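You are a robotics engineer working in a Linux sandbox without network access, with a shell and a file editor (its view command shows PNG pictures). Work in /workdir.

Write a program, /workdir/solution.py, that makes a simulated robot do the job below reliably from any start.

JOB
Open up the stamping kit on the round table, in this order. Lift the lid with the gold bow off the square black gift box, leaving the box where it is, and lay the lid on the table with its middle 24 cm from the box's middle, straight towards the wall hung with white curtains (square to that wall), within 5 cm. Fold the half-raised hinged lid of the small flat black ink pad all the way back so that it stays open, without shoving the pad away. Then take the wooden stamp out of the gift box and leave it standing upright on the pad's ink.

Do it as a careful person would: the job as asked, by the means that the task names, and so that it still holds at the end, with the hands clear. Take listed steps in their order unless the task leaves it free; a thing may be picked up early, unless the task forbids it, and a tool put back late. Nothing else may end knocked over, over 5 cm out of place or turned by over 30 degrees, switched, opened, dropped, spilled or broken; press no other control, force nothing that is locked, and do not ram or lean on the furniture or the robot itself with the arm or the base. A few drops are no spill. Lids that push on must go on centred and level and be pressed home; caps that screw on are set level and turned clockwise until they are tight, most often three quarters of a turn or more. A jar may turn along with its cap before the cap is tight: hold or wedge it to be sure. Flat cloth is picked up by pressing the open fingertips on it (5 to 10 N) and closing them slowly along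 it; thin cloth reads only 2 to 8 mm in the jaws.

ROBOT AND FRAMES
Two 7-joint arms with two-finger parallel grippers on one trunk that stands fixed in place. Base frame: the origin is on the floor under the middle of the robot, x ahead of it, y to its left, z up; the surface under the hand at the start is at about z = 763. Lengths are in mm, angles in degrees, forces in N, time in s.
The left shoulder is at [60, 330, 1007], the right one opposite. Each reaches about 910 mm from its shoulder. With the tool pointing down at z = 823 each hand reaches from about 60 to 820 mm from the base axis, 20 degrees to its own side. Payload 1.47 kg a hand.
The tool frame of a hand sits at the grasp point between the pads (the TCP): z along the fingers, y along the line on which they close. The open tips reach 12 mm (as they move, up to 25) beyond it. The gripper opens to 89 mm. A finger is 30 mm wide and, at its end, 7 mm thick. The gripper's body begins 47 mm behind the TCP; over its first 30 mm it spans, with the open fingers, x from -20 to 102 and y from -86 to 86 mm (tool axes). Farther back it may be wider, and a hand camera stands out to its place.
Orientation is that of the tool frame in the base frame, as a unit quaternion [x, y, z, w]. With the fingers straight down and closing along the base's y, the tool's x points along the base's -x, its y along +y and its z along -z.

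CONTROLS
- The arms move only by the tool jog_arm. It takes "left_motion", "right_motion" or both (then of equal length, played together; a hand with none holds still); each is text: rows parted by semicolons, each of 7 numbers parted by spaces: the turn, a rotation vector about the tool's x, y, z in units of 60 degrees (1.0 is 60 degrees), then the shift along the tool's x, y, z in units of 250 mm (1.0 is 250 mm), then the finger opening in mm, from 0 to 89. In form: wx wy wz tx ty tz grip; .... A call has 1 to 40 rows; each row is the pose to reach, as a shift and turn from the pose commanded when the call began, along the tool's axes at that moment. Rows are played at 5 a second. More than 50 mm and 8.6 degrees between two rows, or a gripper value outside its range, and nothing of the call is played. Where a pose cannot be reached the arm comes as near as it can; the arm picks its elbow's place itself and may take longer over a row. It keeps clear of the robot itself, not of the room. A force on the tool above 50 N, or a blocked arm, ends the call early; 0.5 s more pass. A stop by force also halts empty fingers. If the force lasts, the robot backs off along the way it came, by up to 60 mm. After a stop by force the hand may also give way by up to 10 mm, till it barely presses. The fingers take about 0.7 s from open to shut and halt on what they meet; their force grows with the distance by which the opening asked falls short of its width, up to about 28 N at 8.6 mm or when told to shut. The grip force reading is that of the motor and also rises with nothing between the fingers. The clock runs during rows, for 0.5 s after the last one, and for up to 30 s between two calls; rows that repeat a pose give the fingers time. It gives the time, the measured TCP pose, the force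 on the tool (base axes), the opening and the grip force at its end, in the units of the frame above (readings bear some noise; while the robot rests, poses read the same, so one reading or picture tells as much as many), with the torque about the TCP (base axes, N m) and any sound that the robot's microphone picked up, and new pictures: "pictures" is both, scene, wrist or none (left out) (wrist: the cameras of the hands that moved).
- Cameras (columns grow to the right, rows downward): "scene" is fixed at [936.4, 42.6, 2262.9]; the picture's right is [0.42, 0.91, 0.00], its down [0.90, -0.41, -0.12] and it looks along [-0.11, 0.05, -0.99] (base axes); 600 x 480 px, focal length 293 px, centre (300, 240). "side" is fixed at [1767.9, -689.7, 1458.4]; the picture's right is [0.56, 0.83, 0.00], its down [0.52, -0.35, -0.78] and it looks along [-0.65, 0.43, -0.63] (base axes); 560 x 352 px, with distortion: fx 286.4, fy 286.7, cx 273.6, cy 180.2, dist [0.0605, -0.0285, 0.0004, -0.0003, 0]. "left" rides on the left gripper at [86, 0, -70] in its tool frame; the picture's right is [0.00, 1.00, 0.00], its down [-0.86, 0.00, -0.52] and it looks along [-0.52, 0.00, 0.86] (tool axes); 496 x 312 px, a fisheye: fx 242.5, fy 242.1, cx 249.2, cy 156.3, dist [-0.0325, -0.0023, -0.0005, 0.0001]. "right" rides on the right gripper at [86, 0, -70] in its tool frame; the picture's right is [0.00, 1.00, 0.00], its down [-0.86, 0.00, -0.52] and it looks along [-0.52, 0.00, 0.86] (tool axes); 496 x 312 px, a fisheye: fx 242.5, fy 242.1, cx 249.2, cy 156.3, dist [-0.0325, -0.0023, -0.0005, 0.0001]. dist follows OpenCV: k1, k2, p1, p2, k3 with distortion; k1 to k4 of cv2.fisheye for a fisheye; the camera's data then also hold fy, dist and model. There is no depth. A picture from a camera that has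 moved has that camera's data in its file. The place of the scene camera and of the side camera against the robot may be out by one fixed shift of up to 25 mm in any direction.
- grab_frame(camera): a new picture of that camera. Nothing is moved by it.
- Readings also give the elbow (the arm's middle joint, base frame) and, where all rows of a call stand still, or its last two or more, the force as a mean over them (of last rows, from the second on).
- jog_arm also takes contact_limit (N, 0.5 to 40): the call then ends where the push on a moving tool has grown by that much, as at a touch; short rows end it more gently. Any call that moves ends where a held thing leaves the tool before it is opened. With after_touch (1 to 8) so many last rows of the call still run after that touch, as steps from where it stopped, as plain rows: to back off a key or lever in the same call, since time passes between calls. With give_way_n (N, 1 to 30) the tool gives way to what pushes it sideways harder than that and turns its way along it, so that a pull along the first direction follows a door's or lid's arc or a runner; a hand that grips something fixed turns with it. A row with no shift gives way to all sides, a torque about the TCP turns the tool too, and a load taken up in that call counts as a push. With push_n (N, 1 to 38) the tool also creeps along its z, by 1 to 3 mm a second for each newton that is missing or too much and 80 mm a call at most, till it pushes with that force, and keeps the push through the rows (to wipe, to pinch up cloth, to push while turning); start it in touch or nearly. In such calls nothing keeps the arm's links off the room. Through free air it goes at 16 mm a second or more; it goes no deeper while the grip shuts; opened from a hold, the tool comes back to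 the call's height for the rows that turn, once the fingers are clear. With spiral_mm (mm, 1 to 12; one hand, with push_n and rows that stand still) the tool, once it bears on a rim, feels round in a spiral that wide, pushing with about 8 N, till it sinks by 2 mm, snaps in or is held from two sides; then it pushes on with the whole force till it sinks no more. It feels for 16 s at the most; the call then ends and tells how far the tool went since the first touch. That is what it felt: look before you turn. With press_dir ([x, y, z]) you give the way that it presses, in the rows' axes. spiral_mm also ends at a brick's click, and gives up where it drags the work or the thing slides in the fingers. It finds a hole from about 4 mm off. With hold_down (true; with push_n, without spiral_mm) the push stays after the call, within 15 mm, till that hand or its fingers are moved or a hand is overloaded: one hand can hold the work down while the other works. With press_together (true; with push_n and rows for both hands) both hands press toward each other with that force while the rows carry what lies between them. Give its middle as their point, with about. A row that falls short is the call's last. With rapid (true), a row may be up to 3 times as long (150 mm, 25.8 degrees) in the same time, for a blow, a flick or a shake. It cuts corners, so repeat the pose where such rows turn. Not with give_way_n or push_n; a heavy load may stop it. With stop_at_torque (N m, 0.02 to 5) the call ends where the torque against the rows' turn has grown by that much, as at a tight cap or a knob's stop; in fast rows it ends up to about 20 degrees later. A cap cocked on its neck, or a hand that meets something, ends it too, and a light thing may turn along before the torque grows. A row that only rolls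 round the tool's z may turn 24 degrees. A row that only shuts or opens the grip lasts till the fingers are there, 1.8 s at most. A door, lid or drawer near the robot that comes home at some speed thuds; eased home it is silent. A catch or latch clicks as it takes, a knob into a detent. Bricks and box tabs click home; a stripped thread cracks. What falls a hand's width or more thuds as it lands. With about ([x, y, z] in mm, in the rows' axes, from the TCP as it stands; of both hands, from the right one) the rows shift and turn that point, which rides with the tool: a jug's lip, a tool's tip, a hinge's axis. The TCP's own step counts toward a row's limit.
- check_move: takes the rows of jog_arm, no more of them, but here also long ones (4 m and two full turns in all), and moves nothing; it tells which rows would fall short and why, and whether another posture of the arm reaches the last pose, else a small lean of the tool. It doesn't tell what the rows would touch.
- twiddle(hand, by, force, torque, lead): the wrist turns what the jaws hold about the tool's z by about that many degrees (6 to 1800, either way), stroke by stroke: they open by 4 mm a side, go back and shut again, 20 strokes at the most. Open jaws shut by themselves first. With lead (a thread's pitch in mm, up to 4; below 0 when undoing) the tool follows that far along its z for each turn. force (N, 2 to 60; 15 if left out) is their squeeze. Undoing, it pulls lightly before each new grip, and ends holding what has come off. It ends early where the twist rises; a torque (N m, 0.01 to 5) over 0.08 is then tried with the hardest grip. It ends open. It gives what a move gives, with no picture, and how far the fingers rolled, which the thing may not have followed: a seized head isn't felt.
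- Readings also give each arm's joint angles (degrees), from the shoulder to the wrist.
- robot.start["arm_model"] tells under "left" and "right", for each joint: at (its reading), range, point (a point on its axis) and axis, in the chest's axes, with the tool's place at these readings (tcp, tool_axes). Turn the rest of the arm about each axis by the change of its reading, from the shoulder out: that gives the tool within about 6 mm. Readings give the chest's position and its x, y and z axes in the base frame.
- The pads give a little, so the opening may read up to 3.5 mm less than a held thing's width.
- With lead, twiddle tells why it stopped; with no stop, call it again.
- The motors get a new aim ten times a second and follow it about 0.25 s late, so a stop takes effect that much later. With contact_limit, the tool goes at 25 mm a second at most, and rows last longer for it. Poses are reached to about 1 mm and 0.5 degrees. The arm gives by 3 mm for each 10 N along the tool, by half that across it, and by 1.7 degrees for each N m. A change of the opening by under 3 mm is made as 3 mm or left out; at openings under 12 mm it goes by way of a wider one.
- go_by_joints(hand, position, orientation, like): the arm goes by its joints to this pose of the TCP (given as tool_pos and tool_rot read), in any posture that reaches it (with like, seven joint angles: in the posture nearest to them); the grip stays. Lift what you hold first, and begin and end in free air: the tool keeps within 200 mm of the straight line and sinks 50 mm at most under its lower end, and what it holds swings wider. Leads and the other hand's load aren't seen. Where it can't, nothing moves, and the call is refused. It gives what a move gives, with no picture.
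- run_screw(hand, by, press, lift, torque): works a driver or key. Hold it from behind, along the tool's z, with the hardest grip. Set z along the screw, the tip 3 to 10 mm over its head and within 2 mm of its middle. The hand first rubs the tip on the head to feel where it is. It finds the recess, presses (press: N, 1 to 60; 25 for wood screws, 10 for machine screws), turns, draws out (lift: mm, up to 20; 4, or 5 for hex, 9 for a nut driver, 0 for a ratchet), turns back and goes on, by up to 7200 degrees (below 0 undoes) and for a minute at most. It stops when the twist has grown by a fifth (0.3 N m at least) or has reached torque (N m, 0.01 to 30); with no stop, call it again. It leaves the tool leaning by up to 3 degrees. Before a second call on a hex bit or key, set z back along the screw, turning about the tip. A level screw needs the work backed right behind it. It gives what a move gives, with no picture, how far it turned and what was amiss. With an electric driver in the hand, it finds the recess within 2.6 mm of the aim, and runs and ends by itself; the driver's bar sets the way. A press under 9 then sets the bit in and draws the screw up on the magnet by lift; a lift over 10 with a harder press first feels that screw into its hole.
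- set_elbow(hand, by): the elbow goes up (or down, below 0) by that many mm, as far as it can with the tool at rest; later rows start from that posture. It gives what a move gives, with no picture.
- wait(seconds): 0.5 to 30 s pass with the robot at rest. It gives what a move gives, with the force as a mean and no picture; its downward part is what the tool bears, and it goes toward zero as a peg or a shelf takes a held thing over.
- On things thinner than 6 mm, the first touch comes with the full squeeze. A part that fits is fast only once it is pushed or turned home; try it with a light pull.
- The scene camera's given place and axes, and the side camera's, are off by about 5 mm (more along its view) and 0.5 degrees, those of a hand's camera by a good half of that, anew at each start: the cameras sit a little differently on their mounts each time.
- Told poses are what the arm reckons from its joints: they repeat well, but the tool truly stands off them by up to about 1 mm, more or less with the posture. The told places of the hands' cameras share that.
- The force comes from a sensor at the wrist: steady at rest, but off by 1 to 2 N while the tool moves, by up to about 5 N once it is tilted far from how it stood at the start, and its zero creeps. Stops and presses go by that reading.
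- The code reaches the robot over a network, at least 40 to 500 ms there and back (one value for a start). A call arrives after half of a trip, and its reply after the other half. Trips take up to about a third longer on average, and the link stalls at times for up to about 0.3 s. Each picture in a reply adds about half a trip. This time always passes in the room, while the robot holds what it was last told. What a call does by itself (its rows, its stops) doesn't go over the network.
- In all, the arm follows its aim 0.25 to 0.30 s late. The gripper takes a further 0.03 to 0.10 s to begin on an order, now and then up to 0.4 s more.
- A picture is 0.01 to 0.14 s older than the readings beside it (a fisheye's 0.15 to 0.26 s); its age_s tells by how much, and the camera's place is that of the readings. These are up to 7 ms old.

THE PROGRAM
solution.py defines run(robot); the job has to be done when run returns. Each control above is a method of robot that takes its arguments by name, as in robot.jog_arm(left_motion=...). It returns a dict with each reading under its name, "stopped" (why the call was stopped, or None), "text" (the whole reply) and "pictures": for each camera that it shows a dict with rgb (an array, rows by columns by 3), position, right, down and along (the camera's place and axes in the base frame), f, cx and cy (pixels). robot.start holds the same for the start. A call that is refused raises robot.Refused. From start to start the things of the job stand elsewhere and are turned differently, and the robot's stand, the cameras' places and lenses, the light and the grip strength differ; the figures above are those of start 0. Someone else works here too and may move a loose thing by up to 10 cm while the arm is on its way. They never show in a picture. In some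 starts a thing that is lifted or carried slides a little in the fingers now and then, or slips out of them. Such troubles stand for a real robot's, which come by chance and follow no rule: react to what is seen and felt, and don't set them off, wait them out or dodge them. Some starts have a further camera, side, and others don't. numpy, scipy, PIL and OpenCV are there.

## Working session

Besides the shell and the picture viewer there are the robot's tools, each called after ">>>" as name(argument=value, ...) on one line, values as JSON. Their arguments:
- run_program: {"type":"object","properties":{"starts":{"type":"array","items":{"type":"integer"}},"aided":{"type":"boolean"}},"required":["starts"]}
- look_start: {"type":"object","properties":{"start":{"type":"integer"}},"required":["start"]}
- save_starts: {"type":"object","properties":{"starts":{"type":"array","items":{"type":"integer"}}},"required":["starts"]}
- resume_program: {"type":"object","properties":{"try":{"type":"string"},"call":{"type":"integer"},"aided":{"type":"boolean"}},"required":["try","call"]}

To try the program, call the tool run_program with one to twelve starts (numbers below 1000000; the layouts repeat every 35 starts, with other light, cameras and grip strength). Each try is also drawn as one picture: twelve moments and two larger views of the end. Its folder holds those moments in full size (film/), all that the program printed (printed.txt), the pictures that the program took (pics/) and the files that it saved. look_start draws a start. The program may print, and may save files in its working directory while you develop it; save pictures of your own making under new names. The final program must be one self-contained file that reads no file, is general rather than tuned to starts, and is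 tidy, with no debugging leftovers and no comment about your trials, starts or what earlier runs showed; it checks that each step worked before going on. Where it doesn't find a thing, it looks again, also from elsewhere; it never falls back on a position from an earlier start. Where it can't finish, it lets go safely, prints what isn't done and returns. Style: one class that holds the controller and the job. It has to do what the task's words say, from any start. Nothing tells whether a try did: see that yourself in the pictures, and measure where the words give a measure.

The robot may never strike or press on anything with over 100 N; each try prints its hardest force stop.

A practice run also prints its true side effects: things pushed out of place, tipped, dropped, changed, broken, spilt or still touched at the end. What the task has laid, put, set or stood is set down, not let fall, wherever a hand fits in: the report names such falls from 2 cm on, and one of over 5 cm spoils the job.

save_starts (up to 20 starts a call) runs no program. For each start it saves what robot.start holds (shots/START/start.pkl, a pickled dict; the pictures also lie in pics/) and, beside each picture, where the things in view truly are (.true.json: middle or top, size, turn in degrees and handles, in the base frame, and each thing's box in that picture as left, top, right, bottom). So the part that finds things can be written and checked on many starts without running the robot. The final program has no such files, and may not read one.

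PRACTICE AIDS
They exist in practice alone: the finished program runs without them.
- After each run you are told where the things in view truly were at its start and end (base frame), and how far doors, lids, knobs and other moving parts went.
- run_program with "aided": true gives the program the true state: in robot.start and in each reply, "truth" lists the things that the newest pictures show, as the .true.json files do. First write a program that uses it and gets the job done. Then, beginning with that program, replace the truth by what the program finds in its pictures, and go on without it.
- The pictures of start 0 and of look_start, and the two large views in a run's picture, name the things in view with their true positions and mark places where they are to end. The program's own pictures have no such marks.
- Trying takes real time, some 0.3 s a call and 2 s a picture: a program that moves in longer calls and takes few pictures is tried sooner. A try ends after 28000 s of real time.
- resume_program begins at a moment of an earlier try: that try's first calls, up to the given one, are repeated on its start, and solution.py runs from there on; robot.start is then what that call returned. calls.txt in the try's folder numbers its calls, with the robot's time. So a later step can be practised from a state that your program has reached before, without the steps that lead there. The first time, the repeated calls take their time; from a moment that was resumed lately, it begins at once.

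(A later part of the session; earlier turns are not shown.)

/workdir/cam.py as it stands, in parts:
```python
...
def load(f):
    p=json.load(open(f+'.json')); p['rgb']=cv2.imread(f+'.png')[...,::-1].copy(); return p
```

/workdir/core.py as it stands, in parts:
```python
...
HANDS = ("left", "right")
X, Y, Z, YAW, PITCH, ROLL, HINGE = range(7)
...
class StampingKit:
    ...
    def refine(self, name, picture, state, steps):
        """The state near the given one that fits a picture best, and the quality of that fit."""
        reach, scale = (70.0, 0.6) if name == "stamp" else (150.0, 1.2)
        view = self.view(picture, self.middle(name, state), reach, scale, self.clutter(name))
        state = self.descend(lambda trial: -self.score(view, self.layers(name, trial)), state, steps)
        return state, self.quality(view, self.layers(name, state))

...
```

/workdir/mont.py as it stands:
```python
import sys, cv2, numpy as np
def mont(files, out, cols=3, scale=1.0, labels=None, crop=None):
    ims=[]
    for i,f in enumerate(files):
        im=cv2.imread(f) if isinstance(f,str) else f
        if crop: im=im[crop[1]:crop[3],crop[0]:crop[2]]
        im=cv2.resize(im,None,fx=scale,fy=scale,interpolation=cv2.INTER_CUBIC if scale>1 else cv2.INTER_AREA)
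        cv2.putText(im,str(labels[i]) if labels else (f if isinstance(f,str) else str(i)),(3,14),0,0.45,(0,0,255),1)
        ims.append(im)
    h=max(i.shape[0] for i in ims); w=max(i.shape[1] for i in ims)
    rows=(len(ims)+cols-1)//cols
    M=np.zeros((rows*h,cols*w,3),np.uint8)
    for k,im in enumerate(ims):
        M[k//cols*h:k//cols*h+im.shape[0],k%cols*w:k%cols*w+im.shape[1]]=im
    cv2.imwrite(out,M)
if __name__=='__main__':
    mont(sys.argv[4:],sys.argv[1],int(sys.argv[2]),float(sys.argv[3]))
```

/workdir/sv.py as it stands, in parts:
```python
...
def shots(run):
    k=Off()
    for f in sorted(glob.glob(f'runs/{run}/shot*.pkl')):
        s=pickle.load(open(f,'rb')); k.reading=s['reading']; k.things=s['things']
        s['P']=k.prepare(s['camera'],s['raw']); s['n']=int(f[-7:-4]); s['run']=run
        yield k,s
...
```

View /workdir/v/a.png

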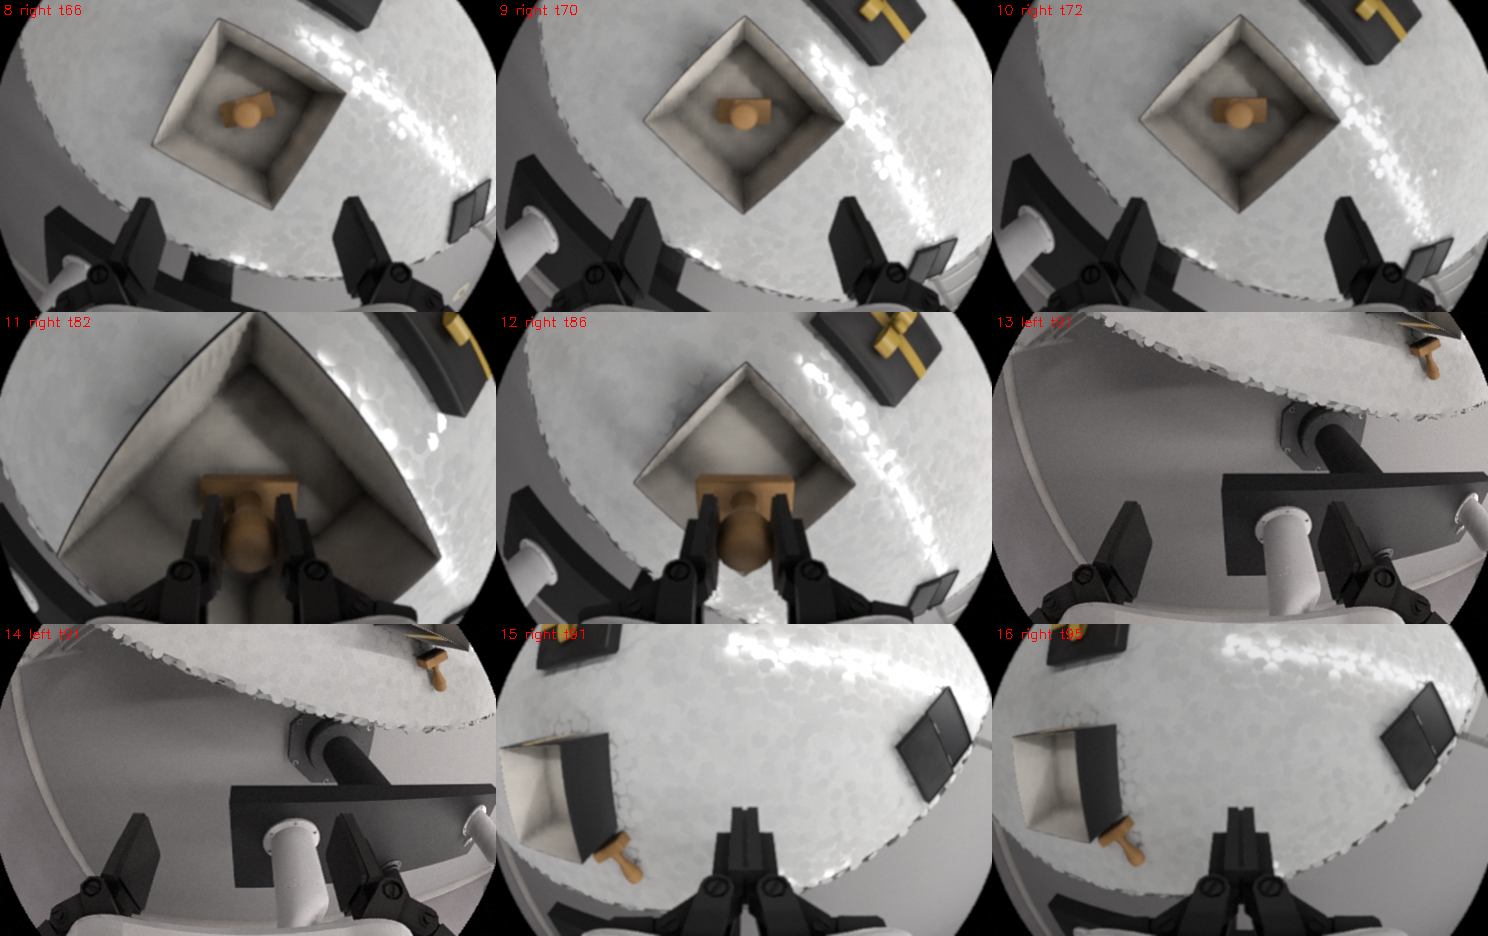

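>>> run_program(starts=[13,14,15,16,17,18,19,20,21,22,23,24], aided=true)

```text
start 13: the program ran to its end; ended at 96 s after 51 calls; force stops 0; side effects: none; picture: runs/010_start13/film.png
truly, at the start (base frame, mm): box lid middle [570.0, 120.0, 860.0], turned -90.0 degrees; far round table top [1101.0, 118.0, 763.0], turned -90.0 degrees; ink pad lid middle [490.0, -129.0, 813.0], turned to 70.0 degrees (shut 0.0, open 178.0); ink pad top [456.0, -134.0, 776.0], turned -83.0 degrees; gift box middle [570.0, 120.0, 811.0], turned -90.0 degrees; ink pad middle [456.0, -134.0, 771.0], turned -83.0 degrees
truly, at the end (base frame, mm): box lid middle [809.0, 117.0, 789.0], turned 1.0 degrees; far round table top [1101.0, 118.0, 763.0], turned -90.0 degrees; ink pad lid middle [531.0, -125.0, 766.0], turned to 178.0 degrees (shut 0.0, open 178.0); rubber stamp middle [457.0, -134.0, 815.0], turned -84.0 degrees; ink pad top [456.0, -134.0, 776.0], turned -83.0 degrees; ink pad middle [456.0, -134.0, 771.0], turned -83.0 degrees; gift box middle [570.0, 120.0, 811.0], turned -90.0 degrees
truly, parts that move: ink pad lid turns from 0 (shut) to 178 (open) degrees: 70 at the start, 70 to 178 on the way, 178 at the end

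start 14: the program ran to its end; ended at 100 s after 52 calls; force stops 0; side effects: none; picture: runs/010_start14/film.png
truly, at the start (base frame, mm): box lid middle [520.0, 120.0, 860.0], turned -90.0 degrees; far round table top [1051.0, 118.0, 763.0], turned -90.0 degrees; ink pad lid middle [656.0, -48.0, 813.0], turned to 70.0 degrees (shut 0.0, open 178.0); ink pad top [665.0, -15.0, 776.0], turned 165.0 degrees; gift box middle [520.0, 120.0, 811.0], turned -90.0 degrees; ink pad middle [665.0, -15.0, 771.0], turned 165.0 degrees
truly, at the end (base frame, mm): box lid middle [759.0, 118.0, 789.0], turned 1.0 degrees; far round table top [1051.0, 118.0, 763.0], turned -90.0 degrees; ink pad lid middle [645.0, -88.0, 766.0], turned to 178.0 degrees (shut 0.0, open 178.0); rubber stamp middle [664.0, -13.0, 815.0], turned -15.0 degrees; ink pad top [664.0, -15.0, 776.0], turned 165.0 degrees; gift box middle [520.0, 120.0, 811.0], turned -90.0 degrees
truly, parts that move: ink pad lid turns from 0 (shut) to 178 (open) degrees: 70 at the start, 70 to 178 on the way, 178 at the end; pointed stand chandelier turns from -35 (shut) to 35 (open) degrees: 0 at the start, 0 to 0 on the way, 0 at the end

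start 15: the program ran to its end; ended at 101 s after 53 calls; force stops 0; side effects: none; picture: runs/010_start15/film.png
truly, at the start (base frame, mm): box lid middle [570.0, 70.0, 860.0], turned -90.0 degrees; far round table top [1101.0, 68.0, 763.0], turned -90.0 degrees; ink pad lid middle [681.0, -178.0, 813.0], turned to 70.0 degrees (shut 0.0, open 178.0); ink pad top [692.0, -210.0, 776.0], turned 19.0 degrees; gift box middle [570.0, 70.0, 811.0], turned -90.0 degrees; ink pad middle [692.0, -210.0, 771.0], turned 19.0 degrees
truly, at the end (base frame, mm): box lid middle [809.0, 68.0, 789.0], turned 2.0 degrees; far round table top [1101.0, 68.0, 763.0], turned -90.0 degrees; ink pad lid middle [668.0, -139.0, 766.0], turned to 178.0 degrees (shut 0.0, open 178.0); rubber stamp middle [689.0, -208.0, 815.0], turned -168.0 degrees; ink pad top [692.0, -210.0, 776.0], turned 19.0 degrees
truly, parts that move: ink pad lid turns from 0 (shut) to 178 (open) degrees: 70 at the start, 70 to 178 on the way, 178 at the end

start 16: the program ran to its end; ended at 98 s after 51 calls; force stops 0; side effects: none; picture: runs/010_start16/film.png
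truly, at the start (base frame, mm): box lid middle [520.0, 170.0, 860.0], turned -90.0 degrees; far round table top [1051.0, 168.0, 763.0], turned -90.0 degrees; ink pad lid middle [425.0, -21.0, 813.0], turned to 70.0 degrees (shut 0.0, open 178.0); ink pad top [416.0, -54.0, 776.0], turned -16.0 degrees; ink pad middle [416.0, -54.0, 771.0], turned -16.0 degrees; gift box middle [520.0, 170.0, 811.0], turned -90.0 degrees
truly, at the end (base frame, mm): box lid middle [760.0, 171.0, 789.0], turned 1.0 degrees; far round table top [1051.0, 168.0, 763.0], turned -90.0 degrees; ink pad lid middle [436.0, 18.0, 766.0], turned to 178.0 degrees (shut 0.0, open 178.0); rubber stamp middle [418.0, -52.0, 815.0], turned -19.0 degrees; ink pad top [416.0, -54.0, 776.0], turned -16.0 degrees; gift box middle [520.0, 170.0, 811.0], turned -90.0 degrees
truly, parts that move: ink pad lid turns from 0 (shut) to 178 (open) degrees: 70 at the start, 70 to 178 on the way, 178 at the end; pointed stand chandelier turns from -35 (shut) to 35 (open) degrees: 0 at the start, 0 to 0 on the way, 0 at the end

start 17: the program ran to its end; ended at 95 s after 51 calls; force stops 0; side effects: none; picture: runs/010_start17/film.png
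truly, at the start (base frame, mm): box lid middle [520.0, 170.0, 860.0], turned -90.0 degrees; far round table top [1051.0, 168.0, 763.0], turned -90.0 degrees; ink pad lid middle [487.0, -43.0, 813.0], turned to 70.0 degrees (shut 0.0, open 178.0); ink pad top [486.0, -9.0, 776.0], turned -179.0 degrees; gift box middle [520.0, 170.0, 811.0], turned -90.0 degrees; ink pad middle [486.0, -9.0, 771.0], turned -179.0 degrees
truly, at the end (base frame, mm): box lid middle [758.0, 168.0, 789.0], turned 1.0 degrees; far round table top [1051.0, 168.0, 763.0], turned -90.0 degrees; ink pad lid middle [488.0, -84.0, 766.0], turned to 178.0 degrees (shut 0.0, open 178.0); rubber stamp middle [487.0, -9.0, 815.0], turned 1.0 degrees; ink pad top [487.0, -9.0, 776.0], turned -179.0 degrees; gift box middle [519.0, 170.0, 811.0], turned -90.0 degrees
truly, parts that move: ink pad lid turns from 0 (shut) to 178 (open) degrees: 70 at the start, 70 to 178 on the way, 178 at the end; pointed stand chandelier turns from -35 (shut) to 35 (open) degrees: 0 at the start, 0 to 0 on the way, 0 at the end

start 18: the program ran to its end; ended at 103 s after 53 calls; force stops 0; side effects: none; picture: runs/010_start18/film.png
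truly, at the start (base frame, mm): box lid middle [570.0, 120.0, 860.0], turned -90.0 degrees; far round table top [1101.0, 118.0, 763.0], turned -90.0 degrees; ink pad lid middle [618.0, -133.0, 813.0], turned to 70.0 degrees (shut 0.0, open 178.0); ink pad top [602.0, -163.0, 776.0], turned -27.0 degrees; ink pad middle [602.0, -163.0, 771.0], turned -27.0 degrees
truly, at the end (base frame, mm): box lid middle [809.0, 118.0, 789.0], turned 1.0 degrees; far round table top [1101.0, 118.0, 763.0], turned -90.0 degrees; ink pad lid middle [636.0, -96.0, 766.0], turned to 178.0 degrees (shut 0.0, open 178.0); rubber stamp middle [602.0, -165.0, 815.0], turned -27.0 degrees; ink pad top [602.0, -163.0, 776.0], turned -27.0 degrees; gift box middle [570.0, 120.0, 811.0], turned -90.0 degrees
truly, parts that move: ink pad lid turns from 0 (shut) to 178 (open) degrees: 70 at the start, 70 to 178 on the way, 178 at the end

start 19: the program ran to its end; ended at 30 s after 16 calls; force stops 0; side effects: ink pad lid was not taken as far as it goes; picture: runs/010_start19/film.png
truly, at the start (base frame, mm): box lid middle [570.0, 70.0, 860.0], turned -90.0 degrees; far round table top [1101.0, 68.0, 763.0], turned -90.0 degrees; ink pad lid middle [416.0, -101.0, 813.0], turned to 70.0 degrees (shut 0.0, open 178.0); ink pad top [449.0, -93.0, 776.0], turned 104.0 degrees; ink pad middle [449.0, -93.0, 771.0], turned 104.0 degrees; gift box middle [570.0, 70.0, 811.0], turned -90.0 degrees
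truly, at the end (base frame, mm): box lid middle [807.0, 63.0, 789.0], turned 1.0 degrees; far round table top [1101.0, 68.0, 763.0], turned -90.0 degrees; ink pad lid middle [416.0, -101.0, 813.0], turned to 70.0 degrees (shut 0.0, open 178.0); rubber stamp middle [569.0, 70.0, 805.0], turned -44.0 degrees; ink pad top [449.0, -93.0, 776.0], turned 104.0 degrees; ink pad middle [449.0, -93.0, 771.0], turned 104.0 degrees
truly, parts that move: ink pad lid turns from 0 (shut) to 178 (open) degrees: 70 at the start, 70 to 70 on the way, 70 at the end
    [24s] stopped: stopped in row 10 (left hand): the held thing left the tool; the commanded pose is now the measured one [[799.2, 66.3, 891.1], [360.2, -429.0, 1047.0]] [0.0, 88.7]
TROUBLE the left hand was stopped: stopped in row 10 (left hand): the held thing left the tool; the commanded pose is now the measured one

start 20: the program ran to its end; ended at 99 s after 53 calls; force stops 0; side effects: none; picture: runs/010_start20/film.png
truly, at the start (base frame, mm): box lid middle [520.0, 120.0, 860.0], turned -90.0 degrees; far round table top [1051.0, 118.0, 763.0], turned -90.0 degrees; ink pad lid middle [504.0, -60.0, 813.0], turned to 70.0 degrees (shut 0.0, open 178.0); ink pad top [483.0, -86.0, 776.0], turned -39.0 degrees; gift box middle [520.0, 120.0, 811.0], turned -90.0 degrees; ink pad middle [483.0, -86.0, 771.0], turned -39.0 degrees
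truly, at the end (base frame, mm): box lid middle [757.0, 117.0, 789.0], turned 1.0 degrees; far round table top [1051.0, 118.0, 763.0], turned -90.0 degrees; ink pad lid middle [530.0, -28.0, 766.0], turned to 178.0 degrees (shut 0.0, open 178.0); rubber stamp middle [483.0, -86.0, 815.0], turned -40.0 degrees; ink pad top [483.0, -86.0, 776.0], turned -39.0 degrees; gift box middle [520.0, 120.0, 811.0], turned -90.0 degrees
truly, parts that move: ink pad lid turns from 0 (shut) to 178 (open) degrees: 70 at the start, 70 to 178 on the way, 178 at the end; pointed stand chandelier turns from -35 (shut) to 35 (open) degrees: 0 at the start, 0 to 0 on the way, 0 at the end

start 21: the program ran to its end; ended at 105 s after 51 calls; force stops 0; side effects: none; picture: runs/010_start21/film.png
truly, at the start (base frame, mm): box lid middle [520.0, 120.0, 860.0], turned -90.0 degrees; far round table top [1051.0, 118.0, 763.0], turned -90.0 degrees; ink pad lid middle [604.0, -15.0, 813.0], turned to 70.0 degrees (shut 0.0, open 178.0); ink pad top [577.0, -35.0, 776.0], turned -54.0 degrees; ink pad middle [577.0, -35.0, 771.0], turned -54.0 degrees; gift box middle [520.0, 120.0, 811.0], turned -90.0 degrees
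truly, at the end (base frame, mm): box lid middle [760.0, 119.0, 789.0], turned 1.0 degrees; far round table top [1051.0, 118.0, 763.0], turned -90.0 degrees; ink pad lid middle [638.0, 9.0, 766.0], turned to 178.0 degrees (shut 0.0, open 178.0); rubber stamp middle [578.0, -36.0, 815.0], turned -54.0 degrees; ink pad top [577.0, -35.0, 776.0], turned -54.0 degrees; gift box middle [520.0, 120.0, 811.0], turned -90.0 degrees
truly, parts that move: ink pad lid turns from 0 (shut) to 178 (open) degrees: 70 at the start, 70 to 178 on the way, 178 at the end; pointed stand chandelier turns from -35 (shut) to 35 (open) degrees: 0 at the start, 0 to 0 on the way, 0 at the end

start 22: the program ran to its end; ended at 109 s after 55 calls; force stops 0; side effects: none; picture: runs/010_start22/film.png
truly, at the start (base frame, mm): box lid middle [520.0, 120.0, 860.0], turned -90.0 degrees; far round table top [1051.0, 118.0, 763.0], turned -90.0 degrees; ink pad lid middle [599.0, -256.0, 813.0], turned to 70.0 degrees (shut 0.0, open 178.0); ink pad top [565.0, -262.0, 776.0], turned -79.0 degrees; ink pad middle [565.0, -262.0, 771.0], turned -79.0 degrees; gift box middle [520.0, 120.0, 811.0], turned -90.0 degrees
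truly, at the end (base frame, mm): box lid middle [755.0, 117.0, 789.0], turned 1.0 degrees; far round table top [1051.0, 118.0, 763.0], turned -90.0 degrees; ink pad lid middle [639.0, -248.0, 766.0], turned to 178.0 degrees (shut 0.0, open 178.0); rubber stamp middle [564.0, -261.0, 815.0], turned -78.0 degrees; ink pad top [566.0, -262.0, 776.0], turned -79.0 degrees; ink pad middle [566.0, -262.0, 771.0], turned -79.0 degrees; gift box middle [518.0, 121.0, 811.0], turned -90.0 degrees
truly, parts that move: ink pad lid turns from 0 (shut) to 178 (open) degrees: 70 at the start, 70 to 178 on the way, 178 at the end; pointed stand chandelier turns from -35 (shut) to 35 (open) degrees: 0 at the start, 0 to 0 on the way, 0 at the end

start 23: the program ran to its end; ended at 105 s after 51 calls; force stops 0; side effects: none; picture: runs/010_start23/film.png
truly, at the start (base frame, mm): box lid middle [520.0, 170.0, 860.0], turned -90.0 degrees; far round table top [1051.0, 168.0, 763.0], turned -90.0 degrees; ink pad lid middle [529.0, -65.0, 813.0], turned to 70.0 degrees (shut 0.0, open 178.0); ink pad top [505.0, -41.0, 776.0], turned -135.0 degrees; gift box middle [520.0, 170.0, 811.0], turned -90.0 degrees; ink pad middle [505.0, -41.0, 771.0], turned -135.0 degrees
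truly, at the end (base frame, mm): box lid middle [758.0, 169.0, 789.0], turned 1.0 degrees; far round table top [1051.0, 168.0, 763.0], turned -90.0 degrees; ink pad lid middle [558.0, -94.0, 766.0], turned to 178.0 degrees (shut 0.0, open 178.0); rubber stamp middle [506.0, -39.0, 815.0], turned 44.0 degrees; ink pad top [505.0, -41.0, 776.0], turned -135.0 degrees; gift box middle [519.0, 170.0, 811.0], turned -89.0 degrees
truly, parts that move: ink pad lid turns from 0 (shut) to 178 (open) degrees: 70 at the start, 70 to 178 on the way, 178 at the end; pointed stand chandelier turns from -35 (shut) to 35 (open) degrees: 0 at the start, 0 to 0 on the way, 0 at the end

start 24: the program ran to its end; ended at 116 s after 53 calls; force stops 0; side effects: none; picture: runs/010_start24/film.png
truly, at the start (base frame, mm): box lid middle [520.0, 120.0, 860.0], turned -90.0 degrees; far round table top [1051.0, 118.0, 763.0], turned -90.0 degrees; ink pad lid middle [397.0, -18.0, 813.0], turned to 70.0 degrees (shut 0.0, open 178.0); ink pad top [431.0, -22.0, 776.0], turned 84.0 degrees; gift box middle [520.0, 120.0, 811.0], turned -90.0 degrees; ink pad middle [431.0, -22.0, 771.0], turned 84.0 degrees
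truly, at the end (base frame, mm): box lid middle [759.0, 117.0, 789.0], turned 1.0 degrees; far round table top [1051.0, 118.0, 763.0], turned -90.0 degrees; ink pad lid middle [356.0, -14.0, 766.0], turned to 178.0 degrees (shut 0.0, open 178.0); rubber stamp middle [432.0, -22.0, 815.0], turned -97.0 degrees; ink pad top [431.0, -22.0, 776.0], turned 84.0 degrees; gift box middle [520.0, 120.0, 811.0], turned -90.0 degrees
truly, parts that move: ink pad lid turns from 0 (shut) to 178 (open) degrees: 70 at the start, 70 to 178 on the way, 178 at the end; pointed stand chandelier turns from -35 (shut) to 35 (open) degrees: 0 at the start, 0 to 0 on the way, 0 at the end
```

```bash
cd /workdir; cat > t5.py <<'EOF'
from sv import *
ims=[]
for run,n in (('010_start13',8),('010_start14',5),('010_start15',8),('010_start16',7),('010_start17',8),('010_start18',8),('010_start20',7),('010_start23',8)):
    s=pickle.load(open(f'runs/{run}/shot{n:03d}.pkl','rb')); rgb=s['raw']['rgb']
    image = cv2.GaussianBlur(rgb.astype(np.float32), (0, 0), 1.2)
    floor = image.min(axis=2); low, high = np.percentile(floor, (70, 92))
    red, green, blue = np.moveaxis(image / np.median(image[(floor >= low) & (floor <= high)], axis=0), -1, 0)
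    w=(red-blue)/(red+0.12)
    ims+=[rgb[...,::-1].copy(),cv2.applyColorMap(np.uint8(np.clip((w+0.05)/0.25,0,1)*255),cv2.COLORMAP_JET)]
mont(ims,'v/a.png',4,0.75)
EOF
python3 t5.py
cat > t6.py <<'EOF'
from sv import *
for run in sorted(glob.glob('runs/007_start8')+glob.glob('runs/010_*')):
  for k,s in shots(run[5:]):
    if s['n'] in (6,7) and 'ink pad lid' in s['truth'] and s['camera'] in HANDS:
        st=k.things['pad'].copy(); out=[]
        for h0 in ((70,) if s['n']==6 else (178,150)):
            st[HINGE]=h0; f,q=k.refine('pad',s['P'],st,[3,3,0,3,0,0,8]); out.append('%.0f q%.2f'%(f[HINGE],q))
        print(run[9:],s['truth']['ink pad lid']['now'],out,end=' | ' if s['n']==6 else '\n')
    if s['n']>7: break
EOF
python3 t6.py
```

```text
start8 70.0 ['70 q0.93'] | start8 149.7 ['154 q0.93', '154 q0.93']
start13 70.0 ['71 q0.89'] | start13 178.0 ['182 q0.97', '181 q0.97']
start14 70.0 ['71 q0.86'] | start14 178.0 ['182 q0.97', '149 q0.93']
start15 70.0 ['71 q0.91'] | start15 178.0 ['180 q0.97', '180 q0.97']
start16 70.0 ['70 q0.95'] | start16 178.0 ['181 q0.97', '181 q0.97']
start17 70.0 ['71 q0.88'] | start17 178.0 ['182 q0.97', '181 q0.97']
start18 70.0 ['71 q0.94'] | start18 178.0 ['181 q0.97', '181 q0.97']
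start19 70.0 ['70 q0.00'] | start19 70.0 ['188 q0.53', '150 q0.53']
start20 70.0 ['71 q0.88'] | start20 178.0 ['183 q0.97', '182 q0.97']
start21 70.0 ['71 q0.97'] | start21 178.0 ['181 q0.97', '181 q0.97']
start22 70.0 ['71 q0.96'] | start22 178.0 ['182 q0.97', '181 q0.97']
start23 70.0 ['72 q0.97'] | start23 178.0 ['184 q0.97', '184 q0.97']
start24 70.0 ['69 q0.96'] | start24 178.0 ['182 q0.96', '182 q0.96']
```

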